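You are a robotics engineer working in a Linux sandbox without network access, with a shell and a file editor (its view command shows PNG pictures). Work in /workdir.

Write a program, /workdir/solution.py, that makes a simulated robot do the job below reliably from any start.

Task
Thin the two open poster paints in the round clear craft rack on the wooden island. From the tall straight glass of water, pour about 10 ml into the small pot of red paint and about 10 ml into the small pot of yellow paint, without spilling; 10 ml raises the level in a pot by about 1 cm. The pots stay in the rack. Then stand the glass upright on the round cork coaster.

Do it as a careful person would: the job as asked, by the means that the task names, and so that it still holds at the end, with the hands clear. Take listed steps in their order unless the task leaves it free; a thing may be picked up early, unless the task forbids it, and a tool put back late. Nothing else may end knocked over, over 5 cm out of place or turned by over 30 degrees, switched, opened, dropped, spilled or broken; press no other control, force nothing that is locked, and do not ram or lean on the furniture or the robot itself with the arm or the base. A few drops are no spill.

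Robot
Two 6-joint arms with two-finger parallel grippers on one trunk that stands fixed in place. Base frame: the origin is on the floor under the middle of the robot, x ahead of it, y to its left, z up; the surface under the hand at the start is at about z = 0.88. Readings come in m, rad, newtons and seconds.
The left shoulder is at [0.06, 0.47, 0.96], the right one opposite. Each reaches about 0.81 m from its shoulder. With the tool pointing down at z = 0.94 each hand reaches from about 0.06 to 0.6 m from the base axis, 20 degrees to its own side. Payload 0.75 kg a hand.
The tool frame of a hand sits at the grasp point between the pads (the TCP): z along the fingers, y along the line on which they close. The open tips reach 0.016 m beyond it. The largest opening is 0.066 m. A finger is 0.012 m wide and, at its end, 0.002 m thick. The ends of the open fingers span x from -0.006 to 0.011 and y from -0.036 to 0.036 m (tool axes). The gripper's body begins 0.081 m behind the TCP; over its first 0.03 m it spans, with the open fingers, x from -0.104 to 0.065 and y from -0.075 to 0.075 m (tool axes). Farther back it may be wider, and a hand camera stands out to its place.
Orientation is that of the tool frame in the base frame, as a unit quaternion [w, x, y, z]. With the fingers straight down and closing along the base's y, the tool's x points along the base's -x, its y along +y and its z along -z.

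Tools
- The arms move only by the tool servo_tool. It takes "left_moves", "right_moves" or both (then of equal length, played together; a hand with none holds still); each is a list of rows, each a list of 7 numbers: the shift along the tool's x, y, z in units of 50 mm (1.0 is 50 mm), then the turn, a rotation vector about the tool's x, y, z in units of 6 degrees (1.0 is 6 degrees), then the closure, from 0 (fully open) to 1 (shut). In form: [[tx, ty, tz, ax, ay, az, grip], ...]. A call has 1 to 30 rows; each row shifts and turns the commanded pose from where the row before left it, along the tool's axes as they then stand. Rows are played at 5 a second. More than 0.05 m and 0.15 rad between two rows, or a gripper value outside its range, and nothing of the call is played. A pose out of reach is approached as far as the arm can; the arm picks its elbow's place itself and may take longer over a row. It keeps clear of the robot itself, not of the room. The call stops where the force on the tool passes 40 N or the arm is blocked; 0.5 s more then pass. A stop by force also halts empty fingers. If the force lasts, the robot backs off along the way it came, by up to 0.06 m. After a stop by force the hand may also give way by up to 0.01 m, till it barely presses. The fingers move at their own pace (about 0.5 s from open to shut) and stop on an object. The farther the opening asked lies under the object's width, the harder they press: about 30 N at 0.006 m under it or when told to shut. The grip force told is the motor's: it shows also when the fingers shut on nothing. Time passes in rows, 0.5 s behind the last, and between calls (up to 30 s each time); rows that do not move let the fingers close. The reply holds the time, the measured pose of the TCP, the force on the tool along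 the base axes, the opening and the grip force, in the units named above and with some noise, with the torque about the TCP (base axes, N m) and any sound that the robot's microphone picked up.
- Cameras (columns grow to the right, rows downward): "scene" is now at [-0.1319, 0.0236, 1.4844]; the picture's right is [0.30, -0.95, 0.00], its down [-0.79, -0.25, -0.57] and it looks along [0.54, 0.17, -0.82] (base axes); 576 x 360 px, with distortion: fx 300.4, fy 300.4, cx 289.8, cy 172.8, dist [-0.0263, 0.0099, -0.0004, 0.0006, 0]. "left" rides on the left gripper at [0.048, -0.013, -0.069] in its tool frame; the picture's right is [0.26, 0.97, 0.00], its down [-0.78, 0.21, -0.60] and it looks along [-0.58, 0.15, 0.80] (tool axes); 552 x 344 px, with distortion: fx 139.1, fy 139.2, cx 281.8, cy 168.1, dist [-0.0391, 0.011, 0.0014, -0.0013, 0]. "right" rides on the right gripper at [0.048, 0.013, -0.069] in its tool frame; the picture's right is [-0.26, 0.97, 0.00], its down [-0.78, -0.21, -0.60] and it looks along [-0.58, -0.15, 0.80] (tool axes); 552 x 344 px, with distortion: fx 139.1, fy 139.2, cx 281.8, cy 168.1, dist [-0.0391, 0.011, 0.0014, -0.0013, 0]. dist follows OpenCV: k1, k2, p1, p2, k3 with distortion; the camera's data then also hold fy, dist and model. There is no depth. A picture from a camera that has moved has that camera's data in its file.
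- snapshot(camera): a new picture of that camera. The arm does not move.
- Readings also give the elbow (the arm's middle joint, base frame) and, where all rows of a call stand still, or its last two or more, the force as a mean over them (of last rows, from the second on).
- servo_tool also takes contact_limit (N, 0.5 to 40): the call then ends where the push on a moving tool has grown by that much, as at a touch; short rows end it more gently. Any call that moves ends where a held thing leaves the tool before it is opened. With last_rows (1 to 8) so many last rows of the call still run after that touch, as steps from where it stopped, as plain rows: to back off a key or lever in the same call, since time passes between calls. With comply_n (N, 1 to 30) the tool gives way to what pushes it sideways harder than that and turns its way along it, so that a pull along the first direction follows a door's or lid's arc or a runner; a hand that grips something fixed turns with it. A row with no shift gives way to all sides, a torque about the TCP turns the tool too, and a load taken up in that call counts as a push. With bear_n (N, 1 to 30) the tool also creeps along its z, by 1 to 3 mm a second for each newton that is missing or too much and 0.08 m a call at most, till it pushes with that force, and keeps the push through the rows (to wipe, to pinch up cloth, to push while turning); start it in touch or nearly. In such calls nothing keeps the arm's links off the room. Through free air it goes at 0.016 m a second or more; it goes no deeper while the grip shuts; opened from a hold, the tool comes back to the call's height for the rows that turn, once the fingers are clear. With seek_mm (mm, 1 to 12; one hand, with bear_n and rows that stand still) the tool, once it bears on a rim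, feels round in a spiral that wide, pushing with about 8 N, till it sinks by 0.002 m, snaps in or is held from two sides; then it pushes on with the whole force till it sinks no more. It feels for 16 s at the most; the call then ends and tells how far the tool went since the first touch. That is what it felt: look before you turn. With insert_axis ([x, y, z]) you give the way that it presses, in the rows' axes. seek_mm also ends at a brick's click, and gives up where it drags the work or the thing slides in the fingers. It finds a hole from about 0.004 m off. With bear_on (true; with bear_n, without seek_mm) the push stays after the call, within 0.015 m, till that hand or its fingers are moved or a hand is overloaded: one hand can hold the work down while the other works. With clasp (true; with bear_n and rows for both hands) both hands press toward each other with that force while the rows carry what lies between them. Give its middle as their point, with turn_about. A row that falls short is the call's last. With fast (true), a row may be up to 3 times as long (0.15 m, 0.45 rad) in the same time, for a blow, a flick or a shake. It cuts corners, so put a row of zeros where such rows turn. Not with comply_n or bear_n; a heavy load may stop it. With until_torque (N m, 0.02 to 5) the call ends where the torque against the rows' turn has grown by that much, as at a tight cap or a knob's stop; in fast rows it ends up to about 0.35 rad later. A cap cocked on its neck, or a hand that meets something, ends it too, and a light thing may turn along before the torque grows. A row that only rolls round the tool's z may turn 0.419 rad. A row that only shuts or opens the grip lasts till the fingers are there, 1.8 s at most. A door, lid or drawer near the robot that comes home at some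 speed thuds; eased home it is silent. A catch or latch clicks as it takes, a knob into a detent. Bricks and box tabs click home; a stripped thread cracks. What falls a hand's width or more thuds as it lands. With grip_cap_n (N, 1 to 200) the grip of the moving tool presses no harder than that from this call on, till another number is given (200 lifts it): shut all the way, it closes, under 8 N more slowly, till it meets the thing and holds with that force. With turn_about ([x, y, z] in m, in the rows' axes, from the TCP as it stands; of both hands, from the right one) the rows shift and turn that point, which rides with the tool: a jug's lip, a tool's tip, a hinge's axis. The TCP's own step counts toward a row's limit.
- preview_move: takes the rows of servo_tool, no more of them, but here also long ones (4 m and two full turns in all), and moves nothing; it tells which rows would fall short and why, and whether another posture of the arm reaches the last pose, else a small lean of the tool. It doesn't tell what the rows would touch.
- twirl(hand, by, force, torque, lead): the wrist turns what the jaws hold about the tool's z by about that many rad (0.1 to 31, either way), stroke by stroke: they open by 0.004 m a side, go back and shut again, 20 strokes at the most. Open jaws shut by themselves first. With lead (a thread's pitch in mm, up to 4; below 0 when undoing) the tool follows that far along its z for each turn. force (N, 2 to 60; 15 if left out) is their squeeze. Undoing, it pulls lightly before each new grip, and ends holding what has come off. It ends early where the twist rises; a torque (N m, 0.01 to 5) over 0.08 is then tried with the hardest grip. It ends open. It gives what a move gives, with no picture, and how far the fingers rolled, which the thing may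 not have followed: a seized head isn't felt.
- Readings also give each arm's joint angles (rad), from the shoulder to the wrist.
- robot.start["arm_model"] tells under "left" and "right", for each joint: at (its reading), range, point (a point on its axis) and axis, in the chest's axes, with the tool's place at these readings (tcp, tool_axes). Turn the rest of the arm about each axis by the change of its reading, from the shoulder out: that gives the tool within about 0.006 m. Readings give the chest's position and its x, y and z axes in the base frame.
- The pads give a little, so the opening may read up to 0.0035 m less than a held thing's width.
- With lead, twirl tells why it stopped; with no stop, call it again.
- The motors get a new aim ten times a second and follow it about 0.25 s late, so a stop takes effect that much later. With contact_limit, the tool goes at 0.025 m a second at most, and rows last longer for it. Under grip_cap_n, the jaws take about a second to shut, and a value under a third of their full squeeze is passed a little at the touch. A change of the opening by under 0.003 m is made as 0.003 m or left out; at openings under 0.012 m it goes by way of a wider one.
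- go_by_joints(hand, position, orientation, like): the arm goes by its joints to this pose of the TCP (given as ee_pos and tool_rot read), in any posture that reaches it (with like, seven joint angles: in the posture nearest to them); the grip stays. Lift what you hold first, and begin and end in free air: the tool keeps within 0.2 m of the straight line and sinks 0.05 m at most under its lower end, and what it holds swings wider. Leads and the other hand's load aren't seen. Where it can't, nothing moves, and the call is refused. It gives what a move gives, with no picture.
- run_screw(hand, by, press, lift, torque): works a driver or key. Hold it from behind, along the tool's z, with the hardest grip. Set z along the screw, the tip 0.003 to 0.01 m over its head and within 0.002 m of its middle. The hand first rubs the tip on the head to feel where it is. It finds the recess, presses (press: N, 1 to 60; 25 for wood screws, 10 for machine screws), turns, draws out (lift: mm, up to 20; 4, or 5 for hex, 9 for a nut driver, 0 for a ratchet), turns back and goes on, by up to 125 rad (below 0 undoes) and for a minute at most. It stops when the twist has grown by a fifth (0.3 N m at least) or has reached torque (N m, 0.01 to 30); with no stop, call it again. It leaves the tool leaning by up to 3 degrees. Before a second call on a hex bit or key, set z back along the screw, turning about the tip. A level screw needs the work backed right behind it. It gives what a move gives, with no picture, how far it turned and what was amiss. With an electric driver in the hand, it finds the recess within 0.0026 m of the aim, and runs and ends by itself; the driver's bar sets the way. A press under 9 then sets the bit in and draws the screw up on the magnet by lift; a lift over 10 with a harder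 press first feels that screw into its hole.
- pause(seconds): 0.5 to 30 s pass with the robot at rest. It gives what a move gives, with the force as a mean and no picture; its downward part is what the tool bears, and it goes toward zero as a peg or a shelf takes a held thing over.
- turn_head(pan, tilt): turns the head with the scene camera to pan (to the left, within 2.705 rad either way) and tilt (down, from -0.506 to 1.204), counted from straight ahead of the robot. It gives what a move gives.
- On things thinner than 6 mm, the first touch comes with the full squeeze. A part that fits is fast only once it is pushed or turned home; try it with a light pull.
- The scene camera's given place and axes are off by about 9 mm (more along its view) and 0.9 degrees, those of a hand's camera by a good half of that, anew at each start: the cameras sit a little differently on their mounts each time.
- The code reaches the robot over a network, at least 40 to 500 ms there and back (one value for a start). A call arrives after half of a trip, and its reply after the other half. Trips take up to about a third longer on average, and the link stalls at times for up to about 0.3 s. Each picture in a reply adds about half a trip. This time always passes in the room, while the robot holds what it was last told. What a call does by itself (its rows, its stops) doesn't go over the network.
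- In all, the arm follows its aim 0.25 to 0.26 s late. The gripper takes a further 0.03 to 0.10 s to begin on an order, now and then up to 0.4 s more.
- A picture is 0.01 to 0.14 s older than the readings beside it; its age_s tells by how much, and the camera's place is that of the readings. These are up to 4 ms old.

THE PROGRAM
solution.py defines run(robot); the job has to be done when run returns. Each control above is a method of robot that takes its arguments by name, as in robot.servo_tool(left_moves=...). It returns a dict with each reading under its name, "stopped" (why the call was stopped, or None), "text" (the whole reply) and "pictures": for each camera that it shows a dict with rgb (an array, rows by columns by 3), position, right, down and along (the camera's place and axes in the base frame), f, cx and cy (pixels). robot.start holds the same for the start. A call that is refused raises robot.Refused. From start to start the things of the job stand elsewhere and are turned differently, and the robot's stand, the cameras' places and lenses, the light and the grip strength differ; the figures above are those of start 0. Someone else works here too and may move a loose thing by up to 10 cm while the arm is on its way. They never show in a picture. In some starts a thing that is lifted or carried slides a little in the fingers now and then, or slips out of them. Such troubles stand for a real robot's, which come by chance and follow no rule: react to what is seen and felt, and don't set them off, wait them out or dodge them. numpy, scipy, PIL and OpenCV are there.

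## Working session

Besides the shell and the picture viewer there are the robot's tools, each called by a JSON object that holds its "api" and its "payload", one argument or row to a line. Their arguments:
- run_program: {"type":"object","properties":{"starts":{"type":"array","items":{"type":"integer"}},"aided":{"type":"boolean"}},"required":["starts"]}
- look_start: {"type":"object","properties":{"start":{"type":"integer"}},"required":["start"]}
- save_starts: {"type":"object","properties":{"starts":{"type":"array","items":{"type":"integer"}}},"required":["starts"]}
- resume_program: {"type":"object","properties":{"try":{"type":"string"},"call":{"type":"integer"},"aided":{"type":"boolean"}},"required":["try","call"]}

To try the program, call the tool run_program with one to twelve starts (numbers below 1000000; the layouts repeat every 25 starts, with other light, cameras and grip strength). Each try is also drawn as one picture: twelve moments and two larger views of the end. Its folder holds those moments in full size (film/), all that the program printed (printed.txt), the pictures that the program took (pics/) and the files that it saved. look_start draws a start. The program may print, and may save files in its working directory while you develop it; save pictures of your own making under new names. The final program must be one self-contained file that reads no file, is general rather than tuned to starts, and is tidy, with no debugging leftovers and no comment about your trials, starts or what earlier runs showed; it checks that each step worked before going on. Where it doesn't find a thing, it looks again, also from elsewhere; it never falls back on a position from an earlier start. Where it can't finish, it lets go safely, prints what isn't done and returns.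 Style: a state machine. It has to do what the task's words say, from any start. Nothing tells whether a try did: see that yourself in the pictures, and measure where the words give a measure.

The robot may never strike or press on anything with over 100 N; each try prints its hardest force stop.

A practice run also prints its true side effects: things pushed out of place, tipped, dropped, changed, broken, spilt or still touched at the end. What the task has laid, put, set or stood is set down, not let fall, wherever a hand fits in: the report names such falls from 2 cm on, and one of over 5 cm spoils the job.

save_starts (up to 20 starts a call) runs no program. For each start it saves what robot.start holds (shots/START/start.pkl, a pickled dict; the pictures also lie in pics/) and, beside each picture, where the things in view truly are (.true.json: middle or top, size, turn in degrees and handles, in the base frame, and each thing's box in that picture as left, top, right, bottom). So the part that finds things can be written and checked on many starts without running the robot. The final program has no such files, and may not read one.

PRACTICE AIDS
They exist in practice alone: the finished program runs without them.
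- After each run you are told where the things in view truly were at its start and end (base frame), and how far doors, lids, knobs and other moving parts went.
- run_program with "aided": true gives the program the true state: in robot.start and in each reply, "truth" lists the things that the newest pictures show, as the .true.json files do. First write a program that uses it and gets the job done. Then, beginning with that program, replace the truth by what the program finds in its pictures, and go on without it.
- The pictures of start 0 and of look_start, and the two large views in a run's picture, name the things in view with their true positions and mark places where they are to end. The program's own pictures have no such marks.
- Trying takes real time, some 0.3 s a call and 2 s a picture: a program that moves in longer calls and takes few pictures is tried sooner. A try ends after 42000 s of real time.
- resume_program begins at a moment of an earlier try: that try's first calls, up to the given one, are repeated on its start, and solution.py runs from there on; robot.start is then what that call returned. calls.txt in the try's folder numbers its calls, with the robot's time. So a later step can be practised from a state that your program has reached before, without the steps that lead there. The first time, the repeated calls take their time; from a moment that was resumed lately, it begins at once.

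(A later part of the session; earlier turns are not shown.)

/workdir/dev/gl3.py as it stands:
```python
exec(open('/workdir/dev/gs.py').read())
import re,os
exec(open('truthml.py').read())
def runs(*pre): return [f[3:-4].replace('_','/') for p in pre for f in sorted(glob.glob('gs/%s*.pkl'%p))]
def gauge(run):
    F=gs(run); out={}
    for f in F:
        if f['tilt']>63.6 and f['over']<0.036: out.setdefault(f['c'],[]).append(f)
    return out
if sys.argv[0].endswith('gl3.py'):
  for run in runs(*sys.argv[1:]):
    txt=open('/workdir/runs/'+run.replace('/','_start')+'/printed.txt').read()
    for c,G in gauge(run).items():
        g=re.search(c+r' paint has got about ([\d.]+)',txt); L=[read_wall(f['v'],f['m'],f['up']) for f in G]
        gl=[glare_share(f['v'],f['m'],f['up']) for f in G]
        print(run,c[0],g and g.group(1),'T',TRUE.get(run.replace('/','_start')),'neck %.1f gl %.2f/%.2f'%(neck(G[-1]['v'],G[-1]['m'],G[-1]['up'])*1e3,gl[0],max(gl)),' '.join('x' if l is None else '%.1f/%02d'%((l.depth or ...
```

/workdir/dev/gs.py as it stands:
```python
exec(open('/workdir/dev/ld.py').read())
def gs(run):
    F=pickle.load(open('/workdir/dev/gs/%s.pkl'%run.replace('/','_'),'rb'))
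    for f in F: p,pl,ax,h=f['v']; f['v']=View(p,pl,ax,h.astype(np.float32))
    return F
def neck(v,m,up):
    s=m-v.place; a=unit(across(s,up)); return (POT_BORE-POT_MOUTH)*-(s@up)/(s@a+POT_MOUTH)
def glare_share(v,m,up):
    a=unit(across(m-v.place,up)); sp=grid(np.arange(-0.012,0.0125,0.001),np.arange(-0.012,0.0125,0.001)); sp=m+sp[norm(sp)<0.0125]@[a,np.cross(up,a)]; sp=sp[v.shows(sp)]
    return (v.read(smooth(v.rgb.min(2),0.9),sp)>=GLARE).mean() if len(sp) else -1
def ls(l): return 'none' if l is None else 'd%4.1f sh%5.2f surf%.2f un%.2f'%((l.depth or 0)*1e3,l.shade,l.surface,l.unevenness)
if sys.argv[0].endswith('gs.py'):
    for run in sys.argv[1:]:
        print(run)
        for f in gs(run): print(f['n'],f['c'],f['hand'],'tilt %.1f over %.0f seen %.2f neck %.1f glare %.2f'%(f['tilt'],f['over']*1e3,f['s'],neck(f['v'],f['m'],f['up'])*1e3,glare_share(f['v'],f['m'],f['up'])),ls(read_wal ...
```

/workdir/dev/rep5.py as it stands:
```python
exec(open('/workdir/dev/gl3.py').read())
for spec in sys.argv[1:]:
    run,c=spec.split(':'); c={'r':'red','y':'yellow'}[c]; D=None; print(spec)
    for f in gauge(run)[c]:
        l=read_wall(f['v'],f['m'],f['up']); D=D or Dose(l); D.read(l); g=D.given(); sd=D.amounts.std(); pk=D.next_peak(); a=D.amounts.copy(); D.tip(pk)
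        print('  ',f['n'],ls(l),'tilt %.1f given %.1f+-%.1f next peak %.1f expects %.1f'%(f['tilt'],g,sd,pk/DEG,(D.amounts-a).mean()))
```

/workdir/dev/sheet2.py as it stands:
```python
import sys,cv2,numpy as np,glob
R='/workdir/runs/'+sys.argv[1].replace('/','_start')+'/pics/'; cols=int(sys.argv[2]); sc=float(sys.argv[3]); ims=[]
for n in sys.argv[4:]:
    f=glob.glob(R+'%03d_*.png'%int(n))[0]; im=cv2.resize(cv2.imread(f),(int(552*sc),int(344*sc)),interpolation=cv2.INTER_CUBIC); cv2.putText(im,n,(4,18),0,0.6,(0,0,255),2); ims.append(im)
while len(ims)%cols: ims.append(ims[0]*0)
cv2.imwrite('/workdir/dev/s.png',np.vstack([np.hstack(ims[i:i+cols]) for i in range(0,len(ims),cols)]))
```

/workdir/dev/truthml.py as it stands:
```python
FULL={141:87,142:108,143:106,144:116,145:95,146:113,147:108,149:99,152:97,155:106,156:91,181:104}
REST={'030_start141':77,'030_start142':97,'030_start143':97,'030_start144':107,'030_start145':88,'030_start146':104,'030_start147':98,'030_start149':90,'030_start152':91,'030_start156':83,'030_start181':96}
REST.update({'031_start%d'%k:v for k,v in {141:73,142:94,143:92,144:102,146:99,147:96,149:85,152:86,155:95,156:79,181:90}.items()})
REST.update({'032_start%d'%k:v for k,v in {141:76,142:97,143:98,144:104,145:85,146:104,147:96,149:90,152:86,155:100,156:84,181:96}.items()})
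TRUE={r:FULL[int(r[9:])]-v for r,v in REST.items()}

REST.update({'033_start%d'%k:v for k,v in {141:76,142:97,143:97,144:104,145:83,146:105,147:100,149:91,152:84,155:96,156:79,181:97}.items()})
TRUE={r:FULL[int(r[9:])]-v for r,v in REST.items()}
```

{"api": "run_program", "payload": {
  "starts": [227,232,236,237,238,239,240,241,242,243,244,245]
}}

```text
start 227: the program ran to its end; ended at 316 s after 166 calls; force stops 0; side effects: highball tipped; spilled 92 ml or g; highball was dropped, not set down; something was spilt; picture: runs/040_start227/film.png
truly, at the start (base frame, m): tall glass middle [0.389, 0.021, 0.955], turned -131.0 degrees; poster paint pot middle [0.414, 0.268, 0.92], turned 80.0 degrees; poster paint pot middle [0.412, 0.12, 0.92], turned -90.0 degrees; coaster middle [0.584, -0.081, 0.883], turned -68.0 degrees; paint pot lid middle [0.381, 0.21, 0.951], turned -90.0 degrees; paint pot lid middle [0.388, 0.163, 0.951], turned -90.0 degrees; glue cap middle [0.489, 0.22, 1.029], turned -90.0 degrees; glue cap middle [0.483, 0.288, 1.029], turned -90.0 degrees; paint pot lid middle [0.429, 0.18, 0.951], turned -90.0 degrees; poster paint pot middle [0.381, 0.21, 0.92], turned -90.0 degrees; poster paint pot middle [0.388, 0.163, 0.92], turned -90.0 degrees; wooden craft stick middle [0.462, 0.127, 0.983], turned -90.0 degrees; wooden craft stick middle [0.473, 0.126, 0.983], turned -90.0 degrees; glue cap middle [0.519, 0.181, 1.023], turned -90.0 degrees; wooden craft stick middle [0.484, 0.125, 0.984], turned -90.0 degrees; poster paint pot middle [0.429, 0.18, 0.92], turned -90.0 degrees
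truly, at the end (base frame, m): tall glass middle [0.383, 0.015, 0.911], turned -144.0 degrees; poster paint pot middle [0.414, 0.268, 0.92], turned 80.0 degrees; poster paint pot middle [0.412, 0.12, 0.92], turned -90.0 degrees; coaster middle [0.584, -0.081, 0.883], turned -68.0 degrees; glue cap middle [0.483, 0.288, 1.029], turned -90.0 degrees; glue cap middle [0.489, 0.22, 1.029], turned -90.0 degrees; paint pot lid middle [0.45, 0.46, 0.886], turned -90.0 degrees; paint pot lid middle [0.45, 0.4, 0.886], turned -90.0 degrees; craft glue bottle middle [0.483, 0.288, 0.954], turned -90.0 degrees; paint pot lid middle [0.381, 0.21, 0.951], turned -90.0 degrees; glue cap middle [0.519, 0.181, 1.023], turned -90.0 degrees; tacky glue bottle middle [0.489, 0.22, 0.956], turned -90.0 degrees; paint pot lid middle [0.429, 0.18, 0.951], turned -90.0 degrees; poster paint pot middle [0.381, 0.21, 0.92], turned -90.0 degrees; paint pot lid middle [0.388, 0.163, 0.951], turned -90.0 degrees
truly, parts that move: craft turntable turns from 0 (shut) to 360 (open) degrees: -0 at the start, -0 to -0 on the way, -0 at the end
The red paint has got about 10.1 ml.
take: the right arm was stopped: stopped in row 11 (right hand): the held thing left the tool; the commanded pose is now the measured one
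recover: the glass is not in the fingers
take: the hand's camera does not show the glass
take: the hand's camera does not show the glass
take: the hand's camera does not show the glass
take: the hand's camera does not show the glass
survey: the rack or the standing glass was not found
Not done: the yellow paint has not got about 10 ml; the glass is not on the coaster

start 232: the program ran to its end; ended at 217 s after 122 calls; force stops 0; side effects: none; picture: runs/040_start232/film.png
truly, at the start (base frame, m): tall glass middle [0.475, -0.211, 0.955], turned -56.0 degrees; poster paint pot middle [0.378, 0.08, 0.92], turned -90.0 degrees; poster paint pot middle [0.393, -0.058, 0.92], turned -90.0 degrees; coaster middle [0.594, -0.267, 0.883], turned 170.0 degrees; art brush middle [0.465, -0.095, 0.967], turned -90.0 degrees; wooden craft stick middle [0.443, -0.051, 0.983], turned -90.0 degrees; wooden craft stick middle [0.454, -0.052, 0.983], turned -90.0 degrees; paint pot lid middle [0.35, 0.41, 0.886], turned -90.0 degrees; wooden craft stick middle [0.465, -0.053, 0.984], turned -90.0 degrees; paint pot lid middle [0.369, -0.015, 0.951], turned -90.0 degrees; wooden craft stick middle [0.476, -0.053, 0.984], turned -90.0 degrees; paint pot lid middle [0.35, 0.35, 0.886], turned -90.0 degrees; paint pot lid middle [0.41, 0.002, 0.951], turned -90.0 degrees; poster paint pot middle [0.369, -0.015, 0.92], turned -90.0 degrees; paint pot lid middle [0.362, 0.032, 0.951], turned -90.0 degrees; glue cap middle [0.5, 0.003, 1.023], turned -90.0 degrees
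truly, at the end (base frame, m): tall glass middle [0.592, -0.259, 0.961], turned -13.0 degrees; poster paint pot middle [0.378, 0.08, 0.92], turned -90.0 degrees; poster paint pot middle [0.393, -0.058, 0.92], turned -90.0 degrees; coaster middle [0.594, -0.267, 0.883], turned 170.0 degrees; paint pot lid middle [0.35, 0.41, 0.886], turned -90.0 degrees; paint pot lid middle [0.35, 0.35, 0.886], turned -90.0 degrees; glue cap middle [0.464, 0.11, 1.029], turned -90.0 degrees
truly, parts that move: craft turntable turns from 0 (shut) to 360 (open) degrees: -0 at the start, -0 to -0 on the way, -0 at the end
The red paint has got about 9.5 ml.
The yellow paint has got about 9.8 ml.
Both paints are thinned; the glass is on the coaster.

start 236: the program ran to its end; ended at 420 s after 222 calls; force stops 0; side effects: something was spilt; picture: runs/040_start236/film.png
truly, at the start (base frame, m): tall glass middle [0.484, -0.294, 0.955], turned 134.0 degrees; poster paint pot middle [0.422, 0.058, 0.92], turned -90.0 degrees; poster paint pot middle [0.437, -0.08, 0.92], turned -90.0 degrees; coaster middle [0.698, -0.268, 0.883], turned 28.0 degrees; art brush middle [0.509, -0.117, 0.967], turned -90.0 degrees; wooden craft stick middle [0.487, -0.073, 0.983], turned -90.0 degrees; wooden craft stick middle [0.498, -0.074, 0.983], turned -90.0 degrees; paint pot lid middle [0.3, 0.26, 0.886], turned -90.0 degrees; paint pot lid middle [0.413, -0.037, 0.951], turned -90.0 degrees; wooden craft stick middle [0.509, -0.075, 0.984], turned -90.0 degrees; wooden craft stick middle [0.52, -0.075, 0.984], turned -90.0 degrees; poster paint pot middle [0.413, -0.037, 0.92], turned -90.0 degrees; paint pot lid middle [0.454, -0.02, 0.951], turned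 -90.0 degrees; paint pot lid middle [0.406, 0.01, 0.951], turned -90.0 degrees; paint pot lid middle [0.3, 0.2, 0.886], turned -90.0 degrees; glue cap middle [0.544, -0.019, 1.023], turned -90.0 degrees
truly, at the end (base frame, m): tall glass middle [0.698, -0.265, 0.961], turned 112.0 degrees; poster paint pot middle [0.422, 0.058, 0.92], turned -90.0 degrees; poster paint pot middle [0.437, -0.079, 0.92], turned -90.0 degrees; coaster middle [0.698, -0.268, 0.883], turned 28.0 degrees; paint pot lid middle [0.3, 0.26, 0.886], turned -90.0 degrees
truly, parts that move: craft turntable turns from 0 (shut) to 360 (open) degrees: -0 at the start, -0 to -0 on the way, -0 at the end
The red paint has got about 10.0 ml.
The yellow paint has got about 8.9 ml.
Both paints are thinned; the glass is on the coaster.

start 237: the program ran to its end; ended at 231 s after 137 calls; force stops 0; side effects: none; picture: runs/040_start237/film.png
truly, at the start (base frame, m): tall glass middle [0.297, -0.317, 0.955], turned -170.0 degrees; poster paint pot middle [0.328, -0.001, 0.92], turned -90.0 degrees; poster paint pot middle [0.343, -0.139, 0.92], turned -90.0 degrees; coaster middle [0.462, -0.392, 0.883], turned -79.0 degrees; art brush middle [0.415, -0.176, 0.967], turned -90.0 degrees; wooden craft stick middle [0.393, -0.132, 0.983], turned -90.0 degrees; wooden craft stick middle [0.404, -0.133, 0.983], turned -90.0 degrees; wooden craft stick middle [0.415, -0.134, 0.984], turned -90.0 degrees; wooden craft stick middle [0.426, -0.134, 0.984], turned -90.0 degrees; paint pot lid middle [0.319, -0.096, 0.951], turned -90.0 degrees; paint pot lid middle [0.3, 0.31, 0.886], turned -90.0 degrees; paint pot lid middle [0.36, -0.079, 0.951], turned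 -90.0 degrees; glue cap middle [0.45, -0.078, 1.023], turned -90.0 degrees; poster paint pot middle [0.319, -0.096, 0.92], turned -90.0 degrees; green pencil middle [0.46, -0.116, 0.971], turned -90.0 degrees; paint pot lid middle [0.3, 0.25, 0.886], turned -90.0 degrees
truly, at the end (base frame, m): tall glass middle [0.463, -0.394, 0.961], turned -85.0 degrees; poster paint pot middle [0.328, -0.001, 0.92], turned -90.0 degrees; poster paint pot middle [0.343, -0.139, 0.92], turned -90.0 degrees; coaster middle [0.462, -0.392, 0.883], turned -79.0 degrees; paint pot lid middle [0.3, 0.31, 0.886], turned -90.0 degrees; art brush middle [0.415, -0.176, 0.967], turned -90.0 degrees; paint pot lid middle [0.3, 0.25, 0.886], turned -90.0 degrees; wooden craft stick middle [0.404, -0.133, 0.983], turned -90.0 degrees; wooden craft stick middle [0.415, -0.133, 0.984], turned -90.0 degrees; wooden craft stick middle [0.393, -0.131, 0.982], turned -90.0 degrees; wooden craft stick middle [0.426, -0.134, 0.984], turned -90.0 degrees
truly, parts that move: craft turntable turns from 0 (shut) to 360 (open) degrees: -0 at the start, -0 to -0 on the way, -0 at the end
The red paint has got about 9.9 ml.
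The yellow paint has got about 10.5 ml.
Both paints are thinned; the glass is on the coaster.

start 238: the program ran to its end; ended at 409 s after 232 calls; force stops 0; side effects: something was spilt; picture: runs/040_start238/film.png
truly, at the start (base frame, m): tall glass middle [0.379, -0.195, 0.955], turned 18.0 degrees; poster paint pot middle [0.424, 0.158, 0.92], turned -90.0 degrees; poster paint pot middle [0.439, 0.02, 0.92], turned -90.0 degrees; coaster middle [0.634, -0.211, 0.883], turned -128.0 degrees; paint pot lid middle [0.408, 0.11, 0.951], turned -90.0 degrees; paint pot lid middle [0.415, 0.063, 0.951], turned -90.0 degrees; paint pot lid middle [0.456, 0.08, 0.951], turned -90.0 degrees; poster paint pot middle [0.408, 0.11, 0.92], turned -90.0 degrees; glue cap middle [0.516, 0.12, 1.029], turned -90.0 degrees; poster paint pot middle [0.415, 0.063, 0.92], turned -90.0 degrees; glue cap middle [0.51, 0.188, 1.029], turned -90.0 degrees; wooden craft stick middle [0.489, 0.027, 0.983], turned -90.0 degrees; wooden craft stick middle [0.5, 0.026, 0.983], turned -90.0 degrees; poster paint pot middle [0.456, 0.08, 0.92], turned -90.0 degrees; wooden craft stick middle [0.511, 0.025, 0.984], turned -90.0 degrees; glue cap middle [0.546, 0.081, 1.023], turned -90.0 degrees
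truly, at the end (base frame, m): tall glass middle [0.636, -0.209, 0.961], turned -91.0 degrees; poster paint pot middle [0.424, 0.158, 0.92], turned -90.0 degrees; poster paint pot middle [0.439, 0.02, 0.92], turned -90.0 degrees; coaster middle [0.634, -0.211, 0.883], turned -128.0 degrees; paint pot lid middle [0.3, 0.36, 0.886], turned -90.0 degrees; glue cap middle [0.51, 0.188, 1.029], turned -90.0 degrees; paint pot lid middle [0.3, 0.3, 0.886], turned -90.0 degrees; craft glue bottle middle [0.51, 0.188, 0.954], turned -90.0 degrees
truly, parts that move: craft turntable turns from 0 (shut) to 360 (open) degrees: -0 at the start, -0 to -0 on the way, -0 at the end; right bucket ring handle turns from 0 (shut) to 150 (open) degrees: 0.1 at the start, 0.1 to 0.1 on the way, 0.1 at the end
The red paint has got about 8.9 ml.
The yellow paint has got about 9.0 ml.
Both paints are thinned; the glass is on the coaster.

start 239: the program ran to its end; ended at 396 s after 234 calls; force stops 0; side effects: none; picture: runs/040_start239/film.png
truly, at the start (base frame, m): tall glass middle [0.408, -0.128, 0.955], turned -22.0 degrees; poster paint pot middle [0.43, 0.116, 0.92], turned -94.0 degrees; poster paint pot middle [0.443, -0.032, 0.92], turned -90.0 degrees; coaster middle [0.634, -0.225, 0.883], turned 166.0 degrees; paint pot lid middle [0.412, 0.058, 0.951], turned -90.0 degrees; paint pot lid middle [0.419, 0.011, 0.951], turned -90.0 degrees; poster paint pot middle [0.412, 0.058, 0.92], turned -90.0 degrees; paint pot lid middle [0.46, 0.028, 0.951], turned -90.0 degrees; glue cap middle [0.514, 0.136, 1.029], turned -90.0 degrees; glue cap middle [0.52, 0.068, 1.029], turned -90.0 degrees; poster paint pot middle [0.419, 0.011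, 0.92], turned -90.0 degrees; wooden craft stick middle [0.493, -0.025, 0.983], turned -90.0 degrees; wooden craft stick middle [0.504, -0.026, 0.983], turned -90.0 degrees; poster paint pot middle [0.46, 0.028, 0.92], turned -90.0 degrees; glue cap middle [0.55, 0.029, 1.023], turned -90.0 degrees; wooden craft stick middle [0.515, -0.027, 0.984], turned -90.0 degrees
truly, at the end (base frame, m): tall glass middle [0.634, -0.221, 0.961], turned -46.0 degrees; poster paint pot middle [0.43, 0.116, 0.92], turned -94.0 degrees; poster paint pot middle [0.443, -0.032, 0.92], turned -90.0 degrees; coaster middle [0.634, -0.225, 0.883], turned 166.0 degrees; paint pot lid middle [0.4, 0.36, 0.886], turned -90.0 degrees; paint pot lid middle [0.4, 0.3, 0.886], turned -90.0 degrees; glue cap middle [0.514, 0.136, 1.029], turned -90.0 degrees
truly, parts that move: craft turntable turns from 0 (shut) to 360 (open) degrees: -0 at the start, -0 to -0 on the way, -0 at the end
take: the glass may have been moved
The red paint has got about 9.7 ml.
The yellow paint has got about 9.3 ml.
Both paints are thinned; the glass is on the coaster.

start 240: the program ran to its end; ended at 427 s after 227 calls; force stops 0; side effects: none; picture: runs/040_start240/film.png
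truly, at the start (base frame, m): tall glass middle [0.409, -0.142, 0.955], turned 58.0 degrees; poster paint pot middle [0.339, 0.158, 0.92], turned -90.0 degrees; poster paint pot middle [0.354, 0.02, 0.92], turned -90.0 degrees; coaster middle [0.623, -0.194, 0.883], turned 147.0 degrees; glue cap middle [0.431, 0.12, 1.029], turned -90.0 degrees; paint pot lid middle [0.323, 0.11, 0.951], turned -90.0 degrees; paint pot lid middle [0.33, 0.063, 0.951], turned -90.0 degrees; wooden craft stick middle [0.404, 0.027, 0.983], turned -90.0 degrees; paint pot lid middle [0.371, 0.08, 0.951], turned -90.0 degrees; glue cap middle [0.425, 0.188, 1.029], turned -90.0 degrees; wooden craft stick middle [0.415, 0.026, 0.983], turned -90.0 degrees; glue cap middle [0.461, 0.081, 1.023], turned -90.0 degrees; wooden craft stick middle [0.426, 0.025, 0.984], turned -90.0 degrees; wooden craft stick middle [0.437, 0.025, 0.984], turned -90.0 degrees; poster paint pot middle [0.323, 0.11, 0.92], turned -90.0 degrees; poster paint pot middle [0.33, 0.063, 0.92], turned -90.0 degrees
truly, at the end (base frame, m): tall glass middle [0.624, -0.192, 0.961], turned 14.0 degrees; poster paint pot middle [0.339, 0.158, 0.92], turned -90.0 degrees; poster paint pot middle [0.354, 0.02, 0.92], turned -90.0 degrees; coaster middle [0.623, -0.193, 0.883], turned 147.0 degrees; glue cap middle [0.425, 0.188, 1.029], turned -90.0 degrees; paint pot lid middle [0.35, 0.36, 0.886], turned -90.0 degrees; paint pot lid middle [0.35, 0.3, 0.886], turned -90.0 degrees; craft glue bottle middle [0.425, 0.188, 0.954], turned -90.0 degrees; glue cap middle [0.431, 0.12, 1.029], turned -90.0 degrees
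truly, parts that move: craft turntable turns from 0 (shut) to 360 (open) degrees: -0 at the start, -0 to -0 on the way, -0 at the end
The red paint has got about 9.9 ml.
The yellow paint has got about 9.0 ml.
Both paints are thinned; the glass is on the coaster.

start 241: the program ran to its end; ended at 329 s after 208 calls; force stops 0; side effects: none; picture: runs/040_start241/film.png
truly, at the start (base frame, m): tall glass middle [0.36, -0.232, 0.955], turned -8.0 degrees; poster paint pot middle [0.432, 0.108, 0.92], turned -90.0 degrees; poster paint pot middle [0.447, -0.03, 0.92], turned -90.0 degrees; coaster middle [0.714, -0.278, 0.883], turned -136.0 degrees; art brush middle [0.519, -0.067, 0.967], turned -90.0 degrees; paint pot lid middle [0.423, 0.013, 0.951], turned -90.0 degrees; wooden craft stick middle [0.497, -0.023, 0.983], turned -90.0 degrees; wooden craft stick middle [0.508, -0.024, 0.983], turned -90.0 degrees; paint pot lid middle [0.35, 0.31, 0.886], turned -90.0 degrees; wooden craft stick middle [0.519, -0.025, 0.984], turned -90.0 degrees; wooden craft stick middle [0.53, -0.025, 0.984], turned -90.0 degrees; poster paint pot middle [0.423, 0.013, 0.92], turned -90.0 degrees; paint pot lid middle [0.464, 0.03, 0.951], turned -90.0 degrees; paint pot lid middle [0.416, 0.06, 0.951], turned -90.0 degrees; paint pot lid middle [0.35, 0.25, 0.886], turned -90.0 degrees; poster paint pot middle [0.464, 0.03, 0.92], turned -90.0 degrees
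truly, at the end (base frame, m): tall glass middle [0.716, -0.278, 0.961], turned -79.0 degrees; poster paint pot middle [0.432, 0.108, 0.92], turned -90.0 degrees; poster paint pot middle [0.447, -0.03, 0.92], turned -90.0 degrees; coaster middle [0.714, -0.278, 0.883], turned -136.0 degrees; paint pot lid middle [0.35, 0.31, 0.886], turned -90.0 degrees; paint pot lid middle [0.35, 0.25, 0.886], turned -90.0 degrees; glue cap middle [0.518, 0.138, 1.029], turned -90.0 degrees
truly, parts that move: craft turntable turns from 0 (shut) to 360 (open) degrees: -0 at the start, -0 to -0 on the way, -0 at the end
The red paint has got about 9.6 ml.
The yellow paint has got about 9.0 ml.
Both paints are thinned; the glass is on the coaster.

start 242: the program ran to its end; ended at 390 s after 229 calls; force stops 0; side effects: none; picture: runs/040_start242/film.png
truly, at the start (base frame, m): tall glass middle [0.349, -0.183, 0.955], turned 106.0 degrees; poster paint pot middle [0.374, 0.215, 0.92], turned 1.0 degrees; poster paint pot middle [0.36, 0.07, 0.92], turned -90.0 degrees; coaster middle [0.5, -0.088, 0.883], turned -95.0 degrees; glue cap middle [0.437, 0.17, 1.029], turned -90.0 degrees; glue cap middle [0.431, 0.238, 1.029], turned -90.0 degrees; paint pot lid middle [0.329, 0.16, 0.951], turned -90.0 degrees; paint pot lid middle [0.336, 0.113, 0.951], turned -90.0 degrees; glue cap middle [0.467, 0.131, 1.023], turned -90.0 degrees; paint pot lid middle [0.377, 0.13, 0.951], turned -90.0 degrees; wooden craft stick middle [0.41, 0.077, 0.983], turned -90.0 degrees; wooden craft stick middle [0.421, 0.076, 0.983], turned -90.0 degrees; wooden craft stick middle [0.432, 0.075, 0.984], turned -90.0 degrees; poster paint pot middle [0.329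, 0.16, 0.92], turned -90.0 degrees; wooden craft stick middle [0.443, 0.075, 0.984], turned -90.0 degrees; tacky glue bottle middle [0.437, 0.17, 0.956], turned -90.0 degrees
truly, at the end (base frame, m): tall glass middle [0.5, -0.086, 0.961], turned 71.0 degrees; poster paint pot middle [0.374, 0.215, 0.92], turned 1.0 degrees; poster paint pot middle [0.36, 0.07, 0.92], turned -90.0 degrees; coaster middle [0.5, -0.088, 0.883], turned -94.0 degrees; glue cap middle [0.431, 0.238, 1.029], turned -90.0 degrees; paint pot lid middle [0.35, 0.41, 0.886], turned -90.0 degrees; paint pot lid middle [0.35, 0.35, 0.886], turned -90.0 degrees; glue cap middle [0.437, 0.17, 1.029], turned -90.0 degrees; craft glue bottle middle [0.431, 0.238, 0.954], turned -90.0 degrees; glue cap middle [0.467, 0.131, 1.023], turned -90.0 degrees; paint pot lid middle [0.329, 0.16, 0.951], turned -90.0 degrees; tacky glue bottle middle [0.437, 0.17, 0.956], turned -90.0 degrees
truly, parts that move: craft turntable turns from 0 (shut) to 360 (open) degrees: -0 at the start, -0 to -0 on the way, -0 at the end
The red paint has got about 9.0 ml.
The yellow paint has got about 10.1 ml.
Both paints are thinned; the glass is on the coaster.

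start 243: the program ran to its end; ended at 297 s after 176 calls; force stops 0; side effects: none; picture: runs/040_start243/film.png
truly, at the start (base frame, m): tall glass middle [0.361, -0.31, 0.955], turned 104.0 degrees; poster paint pot middle [0.378, 0.015, 0.92], turned -90.0 degrees; poster paint pot middle [0.393, -0.123, 0.92], turned -90.0 degrees; coaster middle [0.6, -0.347, 0.883], turned -179.0 degrees; art brush middle [0.465, -0.16, 0.967], turned -90.0 degrees; paint pot lid middle [0.35, 0.31, 0.886], turned -90.0 degrees; wooden craft stick middle [0.443, -0.116, 0.983], turned -90.0 degrees; wooden craft stick middle [0.454, -0.117, 0.983], turned -90.0 degrees; wooden craft stick middle [0.465, -0.118, 0.984], turned -90.0 degrees; wooden craft stick middle [0.476, -0.118, 0.984], turned -90.0 degrees; paint pot lid middle [0.369, -0.08, 0.951], turned -90.0 degrees; paint pot lid middle [0.35, 0.25, 0.886], turned -90.0 degrees; poster paint pot middle [0.369, -0.08, 0.92], turned -90.0 degrees; paint pot lid middle [0.41, -0.063, 0.951], turned -90.0 degrees; paint pot lid middle [0.362, -0.033, 0.951], turned -90.0 degrees; green pencil middle [0.51, -0.1, 0.971], turned -90.0 degrees
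truly, at the end (base frame, m): tall glass middle [0.601, -0.345, 0.961], turned -164.0 degrees; poster paint pot middle [0.378, 0.015, 0.92], turned -90.0 degrees; poster paint pot middle [0.393, -0.123, 0.92], turned -90.0 degrees; coaster middle [0.6, -0.347, 0.883], turned -179.0 degrees; paint pot lid middle [0.35, 0.31, 0.886], turned -90.0 degrees; paint pot lid middle [0.35, 0.25, 0.886], turned -90.0 degrees; art brush middle [0.465, -0.16, 0.967], turned -90.0 degrees
truly, parts that move: craft turntable turns from 0 (shut) to 360 (open) degrees: -0 at the start, -0 to -0 on the way, -0 at the end
The red paint has got about 9.6 ml.
aim: the glass slid in the fingers
The yellow paint has got about 8.8 ml.
Both paints are thinned; the glass is on the coaster.

start 244: the program ran to its end; ended at 406 s after 217 calls; force stops 0; side effects: none; picture: runs/040_start244/film.png
truly, at the start (base frame, m): tall glass middle [0.362, -0.16, 0.955], turned 89.0 degrees; poster paint pot middle [0.438, 0.058, 0.92], turned -90.0 degrees; poster paint pot middle [0.453, -0.08, 0.92], turned -90.0 degrees; coaster middle [0.63, -0.269, 0.883], turned -96.0 degrees; paint pot lid middle [0.429, -0.037, 0.951], turned -90.0 degrees; wooden craft stick middle [0.503, -0.073, 0.983], turned -90.0 degrees; art brush middle [0.525, -0.117, 0.967], turned -90.0 degrees; wooden craft stick middle [0.514, -0.074, 0.983], turned -90.0 degrees; wooden craft stick middle [0.525, -0.075, 0.984], turned -90.0 degrees; poster paint pot middle [0.429, -0.037, 0.92], turned -90.0 degrees; paint pot lid middle [0.422, 0.01, 0.951], turned -90.0 degrees; paint pot lid middle [0.3, 0.26, 0.886], turned -90.0 degrees; wooden craft stick middle [0.536, -0.075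, 0.984], turned -90.0 degrees; paint pot lid middle [0.47, -0.02, 0.951], turned -90.0 degrees; poster paint pot middle [0.422, 0.01, 0.92], turned -90.0 degrees; poster paint pot middle [0.47, -0.02, 0.92], turned -90.0 degrees
truly, at the end (base frame, m): tall glass middle [0.631, -0.27, 0.961], turned 20.0 degrees; poster paint pot middle [0.438, 0.058, 0.92], turned -90.0 degrees; poster paint pot middle [0.453, -0.08, 0.92], turned -90.0 degrees; coaster middle [0.63, -0.269, 0.883], turned -96.0 degrees; paint pot lid middle [0.3, 0.26, 0.886], turned -90.0 degrees
truly, parts that move: craft turntable turns from 0 (shut) to 360 (open) degrees: -0 at the start, -0 to -0 on the way, -0 at the end
take: the glass cannot be reached
The red paint has got about 8.6 ml.
The yellow paint has got about 9.1 ml.
Both paints are thinned; the glass is on the coaster.

start 245: the program ran to its end; ended at 488 s after 257 calls; force stops 0; side effects: none; picture: runs/040_start245/film.png
truly, at the start (base frame, m): tall glass middle [0.345, -0.248, 0.955], turned -131.0 degrees; poster paint pot middle [0.378, 0.039, 0.92], turned -90.0 degrees; poster paint pot middle [0.393, -0.099, 0.92], turned -90.0 degrees; coaster middle [0.617, -0.313, 0.883], turned 11.0 degrees; art brush middle [0.465, -0.136, 0.967], turned -90.0 degrees; paint pot lid middle [0.35, 0.31, 0.886], turned -90.0 degrees; wooden craft stick middle [0.443, -0.092, 0.983], turned -90.0 degrees; wooden craft stick middle [0.454, -0.093, 0.983], turned -90.0 degrees; wooden craft stick middle [0.465, -0.094, 0.984], turned -90.0 degrees; paint pot lid middle [0.369, -0.056, 0.951], turned -90.0 degrees; wooden craft stick middle [0.476, -0.094, 0.984], turned -90.0 degrees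; paint pot lid middle [0.35, 0.25, 0.886], turned -90.0 degrees; poster paint pot middle [0.369, -0.056, 0.92], turned -90.0 degrees; paint pot lid middle [0.41, -0.039, 0.951], turned -90.0 degrees; paint pot lid middle [0.362, -0.009, 0.951], turned -90.0 degrees; glue cap middle [0.5, -0.038, 1.023], turned -90.0 degrees
truly, at the end (base frame, m): tall glass middle [0.618, -0.327, 0.961], turned -98.0 degrees; poster paint pot middle [0.378, 0.039, 0.92], turned -90.0 degrees; poster paint pot middle [0.393, -0.099, 0.92], turned -90.0 degrees; coaster middle [0.616, -0.313, 0.883], turned 11.0 degrees; paint pot lid middle [0.35, 0.31, 0.886], turned -90.0 degrees; paint pot lid middle [0.35, 0.25, 0.886], turned -90.0 degrees; art brush middle [0.465, -0.136, 0.967], turned -90.0 degrees
truly, parts that move: craft turntable turns from 0 (shut) to 360 (open) degrees: -0 at the start, -0 to -0 on the way, -0 at the end
The glass slid in the fingers and is put back.
aim: the glass slid in the fingers
pour: the lip is no longer over the red pot
The red paint has got about 9.0 ml.
The yellow paint has got about 9.2 ml.
Both paints are thinned; the glass is on the coaster.
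```

```bash
cd /workdir/dev; OMP_NUM_THREADS=1 python gset.py 040 >/dev/null; python gl3.py 040; python rep5.py 040/236:r 040/236:y 040/238:r 040/238:y; python lv.py 040 240
```

```text
040/227 r 10.1 T None neck 2.7 gl 0.00/0.00 10.4/64 9.7/71 8.8/67 4.2/36 2.7/21 5.1/10
040/232 r 9.5 T None neck 2.4 gl 0.00/0.02 10.6/67 10.6/71 8.8/72 5.0/07 3.6/03 0.0/01
040/232 y 9.8 T None neck 2.4 gl 0.00/0.00 12.1/84 10.1/81 8.2/76 6.2/60 6.7/33 4.9/22
040/236 r 10.0 T None neck 2.4 gl 0.00/0.00 10.7/64 10.6/65 10.2/71 10.1/69 5.1/47 3.1/10
040/236 y 8.9 T None neck 2.6 gl 0.00/0.00 11.5/75 9.1/26 7.6/17 7.4/19 7.1/16 3.3/03
040/237 r 9.9 T None neck 3.0 gl 0.00/0.06 8.2/84 7.7/82 5.4/15 4.0/01 4.0/02 0.0/00
040/237 y 10.5 T None neck 2.9 gl 0.00/0.03 10.1/83 9.8/84 6.2/53 4.3/48 4.3/46 0.0/00
040/238 r 8.9 T None neck 2.7 gl 0.00/0.04 10.1/60 8.8/77 8.1/70 4.1/10 3.4/02 3.4/02
040/238 y 9.0 T None neck 2.4 gl 0.00/0.00 9.8/71 8.2/22 7.0/15 5.0/06 3.7/04 3.6/04
040/239 r 9.7 T None neck 2.5 gl 0.00/0.00 10.5/60 10.4/60 9.7/67 8.0/66 6.0/53 4.4/14
040/239 y 9.3 T None neck 2.2 gl 0.00/0.01 12.6/84 12.1/84 9.3/31 7.5/19 7.2/19 5.6/05
040/240 r 9.9 T None neck 2.6 gl 0.00/0.00 9.9/72 10.0/72 6.2/63 4.1/35 3.3/02 0.0/02
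040/240 y 9.0 T None neck 2.6 gl 0.00/0.00 11.6/76 11.6/78 10.6/78 9.3/80 4.9/53 4.1/30
040/241 r 9.6 T None neck 2.8 gl 0.00/0.01 10.5/66 10.5/66 10.1/79 6.9/65 5.7/30 0.0/00
040/241 y 9.0 T None neck 2.5 gl 0.00/0.00 12.2/80 12.1/78 9.9/75 5.8/23 4.1/06 3.5/02
040/242 r 9.0 T None neck 2.6 gl 0.00/0.00 10.2/63 8.7/62 6.0/55 5.3/46 5.9/27 4.9/24
040/242 y 10.1 T None neck 3.1 gl 0.00/0.07 11.7/84 11.7/93 10.5/88 7.6/17 4.4/05 0.0/00
040/243 r 9.6 T None neck 2.4 gl 0.00/0.00 11.0/70 11.0/71 9.9/77 6.9/64 3.2/37 0.0/01
040/243 y 8.8 T None neck 2.3 gl 0.00/0.00 12.0/85 12.0/83 10.5/80 8.8/79 6.1/61 3.8/35
040/244 r 8.6 T None neck 2.9 gl 0.00/0.00 10.5/61 10.7/63 10.8/62 9.0/74 5.4/25 0.0/00
040/244 y 9.1 T None neck 2.3 gl 0.00/0.00 11.7/70 11.7/71 11.9/71 10.1/66 6.8/32 3.6/04
040/245 r 9.0 T None neck 2.8 gl 0.00/0.00 7.9/69 7.9/70 8.5/73 7.7/79 3.0/05 0.0/00
040/245 y 9.2 T None neck 2.5 gl 0.00/0.00 11.5/76 10.0/71 9.6/71 6.8/61 5.9/44 3.6/21
040/236:r
   111 d10.7 sh 0.62 surf5.47 un0.78 tilt 64.9 given 0.0+-0.0 next peak 72.3 expects 0.3
   114 d10.7 sh 0.64 surf5.47 un0.84 tilt 65.8 given 0.0+-0.1 next peak 74.1 expects 0.2
   116 d10.6 sh 0.66 surf5.50 un0.84 tilt 65.9 given 0.0+-0.1 next peak 75.9 expects 0.4
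   118 d10.2 sh 0.71 surf5.54 un0.58 tilt 65.9 given 0.2+-0.3 next peak 77.7 expects 1.1
   121 d10.1 sh 0.70 surf5.49 un0.57 tilt 65.3 given 0.4+-0.6 next peak 79.5 expects 2.0
   123 d 5.1 sh 0.47 surf5.84 un0.29 tilt 65.7 given 6.1+-1.0 next peak 79.2 expects 2.5
   125 d 3.1 sh 0.10 surf5.77 un0.07 tilt 65.6 given 10.1+-0.9 next peak 78.5 expects 1.2
040/236:y
   204 d11.6 sh 0.77 surf5.99 un0.84 tilt 66.4 given 0.0+-0.0 next peak 72.3 expects 0.3
   206 d11.5 sh 0.77 surf5.96 un0.79 tilt 66.2 given 0.0+-0.1 next peak 74.1 expects 0.2
   208 d11.6 sh 0.76 surf5.92 un0.80 tilt 66.5 given 0.0+-0.1 next peak 75.9 expects 0.4
   210 d11.7 sh 0.77 surf6.06 un0.83 tilt 66.5 given 0.0+-0.2 next peak 77.7 expects 0.6
   212 d11.5 sh 0.76 surf6.02 un0.79 tilt 66.6 given 0.1+-0.2 next peak 79.5 expects 0.8
   214 d 9.1 sh 0.27 surf5.45 un0.04 tilt 66.1 given 3.0+-1.4 next peak 80.1 expects 2.9
   217 d 7.6 sh 0.18 surf5.54 un0.03 tilt 65.9 given 6.2+-1.1 next peak 80.1 expects 2.2
   219 d 7.4 sh 0.20 surf5.53 un0.04 tilt 66.1 given 6.4+-0.9 next peak 80.6 expects 2.2
   221 d 7.1 sh 0.17 surf5.50 un0.03 tilt 66.5 given 7.0+-0.6 next peak 81.0 expects 2.0
   223 d 3.3 sh 0.03 surf5.90 un0.02 tilt 66.7 given 8.7+-0.7 next peak 80.6 expects 1.1
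040/238:r
   106 d10.2 sh 0.59 surf5.63 un0.28 tilt 64.8 given 0.0+-0.0 next peak 72.3 expects 0.3
   108 d10.0 sh 0.58 surf5.67 un0.31 tilt 65.6 given 0.0+-0.1 next peak 74.1 expects 0.2
   110 d 9.9 sh 0.59 surf5.78 un0.31 tilt 65.5 given 0.0+-0.2 next peak 75.9 expects 0.5
   113 d10.0 sh 0.59 surf5.62 un0.36 tilt 65.5 given 0.1+-0.2 next peak 77.7 expects 0.6
   115 d10.1 sh 0.60 surf5.74 un0.35 tilt 65.3 given 0.1+-0.2 next peak 79.5 expects 0.9
   117 d 8.8 sh 0.78 surf5.88 un0.37 tilt 65.3 given 1.1+-0.6 next peak 80.9 expects 2.9
   120 d 8.1 sh 0.70 surf5.85 un0.35 tilt 65.5 given 2.4+-0.7 next peak 81.8 expects 2.9
   122 d 4.1 sh 0.10 surf5.59 un0.03 tilt 65.8 given 6.0+-0.4 next peak 82.0 expects 2.8
   124 d 3.4 sh 0.03 surf5.62 un0.04 tilt 65.4 given 8.1+-1.1 next peak 81.3 expects 1.2
   127 d 3.4 sh 0.03 surf5.69 un0.05 tilt 65.5 given 9.0+-1.6 next peak 81.5 expects 1.2
040/238:y
   210 d11.5 sh 0.75 surf5.93 un0.81 tilt 65.6 given 0.0+-0.0 next peak 72.3 expects 0.3
   212 d11.6 sh 0.76 surf5.99 un0.81 tilt 66.1 given 0.0+-0.1 next peak 74.1 expects 0.2
   214 d11.5 sh 0.76 surf5.89 un0.80 tilt 66.5 given 0.0+-0.1 next peak 75.9 expects 0.4
   216 d11.7 sh 0.75 surf5.90 un0.84 tilt 66.1 given 0.0+-0.1 next peak 77.7 expects 0.5
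   221 d11.8 sh 0.74 surf5.90 un0.80 tilt 66.2 given 0.0+-0.2 next peak 79.5 expects 0.8
   224 d 9.8 sh 0.72 surf6.06 un0.66 tilt 66.4 given 1.4+-0.7 next peak 80.7 expects 3.0
   226 d 8.2 sh 0.23 surf5.60 un0.03 tilt 66.5 given 5.0+-1.1 next peak 81.0 expects 3.0
   228 d 7.0 sh 0.15 surf5.48 un0.02 tilt 66.1 given 7.0+-0.7 next peak 81.0 expects 2.1
   230 d 5.0 sh 0.06 surf5.45 un0.03 tilt 66.3 given 8.5+-0.8 next peak 80.7 expects 1.2
   232 d 3.7 sh 0.05 surf5.55 un0.05 tilt 66.3 given 8.8+-0.9 next peak 81.0 expects 1.2
   234 d 3.6 sh 0.04 surf5.45 un0.05 tilt 66.4 given 9.0+-1.0 next peak 81.4 expects 1.2
```

View /workdir/dev/s.png

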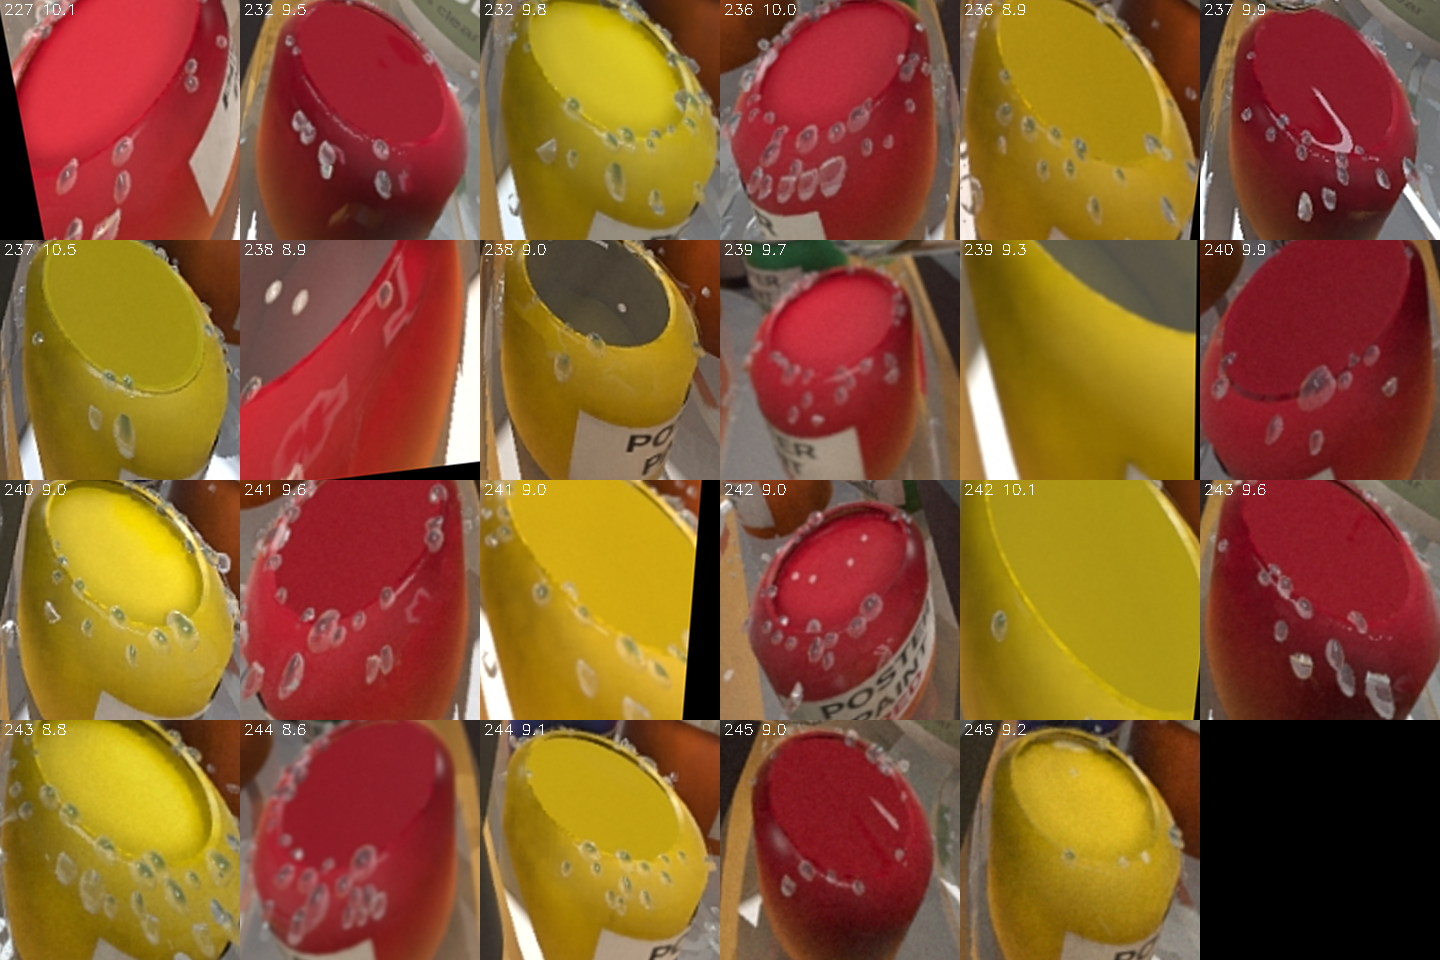

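```bash
cd /workdir/dev; ls ../runs/040_start236/pics/*.png | xargs -n1 basename | tr '\n' ' ' | sed 's/.png//g'; python sheet2.py 040/236 3 0.95 116 118 121 123 125 212 214 217 219 221 223 227 2>&1 | tail -1
```

```text
000_left 000_right 000_scene 005_scene 009_right 012_right 014_right 017_right 019_right 022_right 024_right 027_right 030_right 034_right 035_right 048_right 050_right 052_right 055_right 057_right 060_right 067_scene 072_left 076_left 078_left 081_left 083_left 085_left 088_left 090_left 092_left 095_left 099_left 101_left 104_left 106_left 108_left 111_left 114_left 116_left 118_left 121_left 123_left 125_left 133_left 134_left 147_left 149_left 151_left 154_left 156_left 158_left 165_scene 168_right 170_right 173_right 175_right 177_right 179_right 182_right 184_right 186_right 188_right 191_right 193_right 195_right 197_right 200_right 204_right 206_right 208_right 210_right 212_right 214_right 217_right 219_right 221_right 223_right 231_right 233_right 235_right 244_right 246_right 248_right 250_right 253_right 255_right 257_right IndexError: list index out of range
```

```bash
cd /workdir/dev; python sheet2.py 040/236 3 0.95 116 118 121 123 125 133 212 214 217 219 221 223
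```

```text
(no output)
```

View /workdir/dev/s.png

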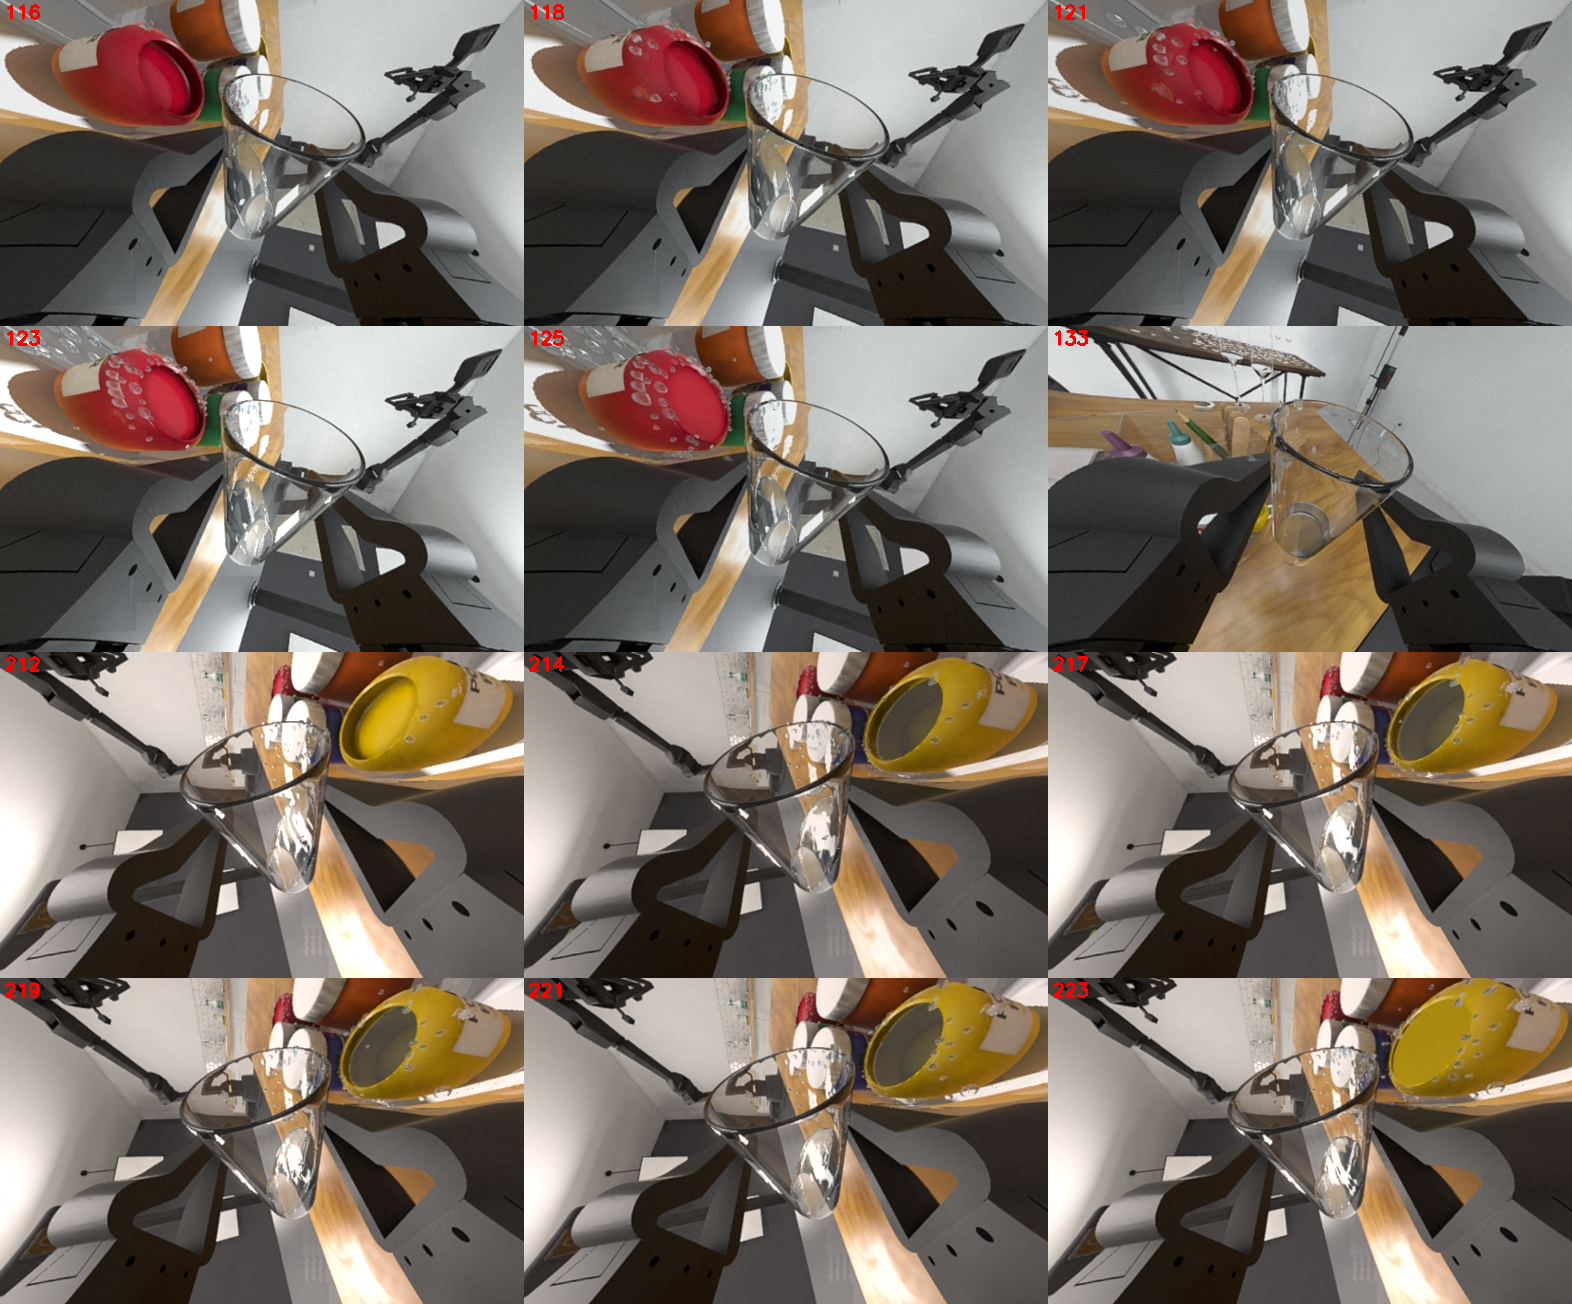

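```bash
cd /workdir/dev; python sheet2.py 040/238 3 0.95 115 117 120 122 124 127 224 226 228 230 232 234
```

```text
(no output)
```

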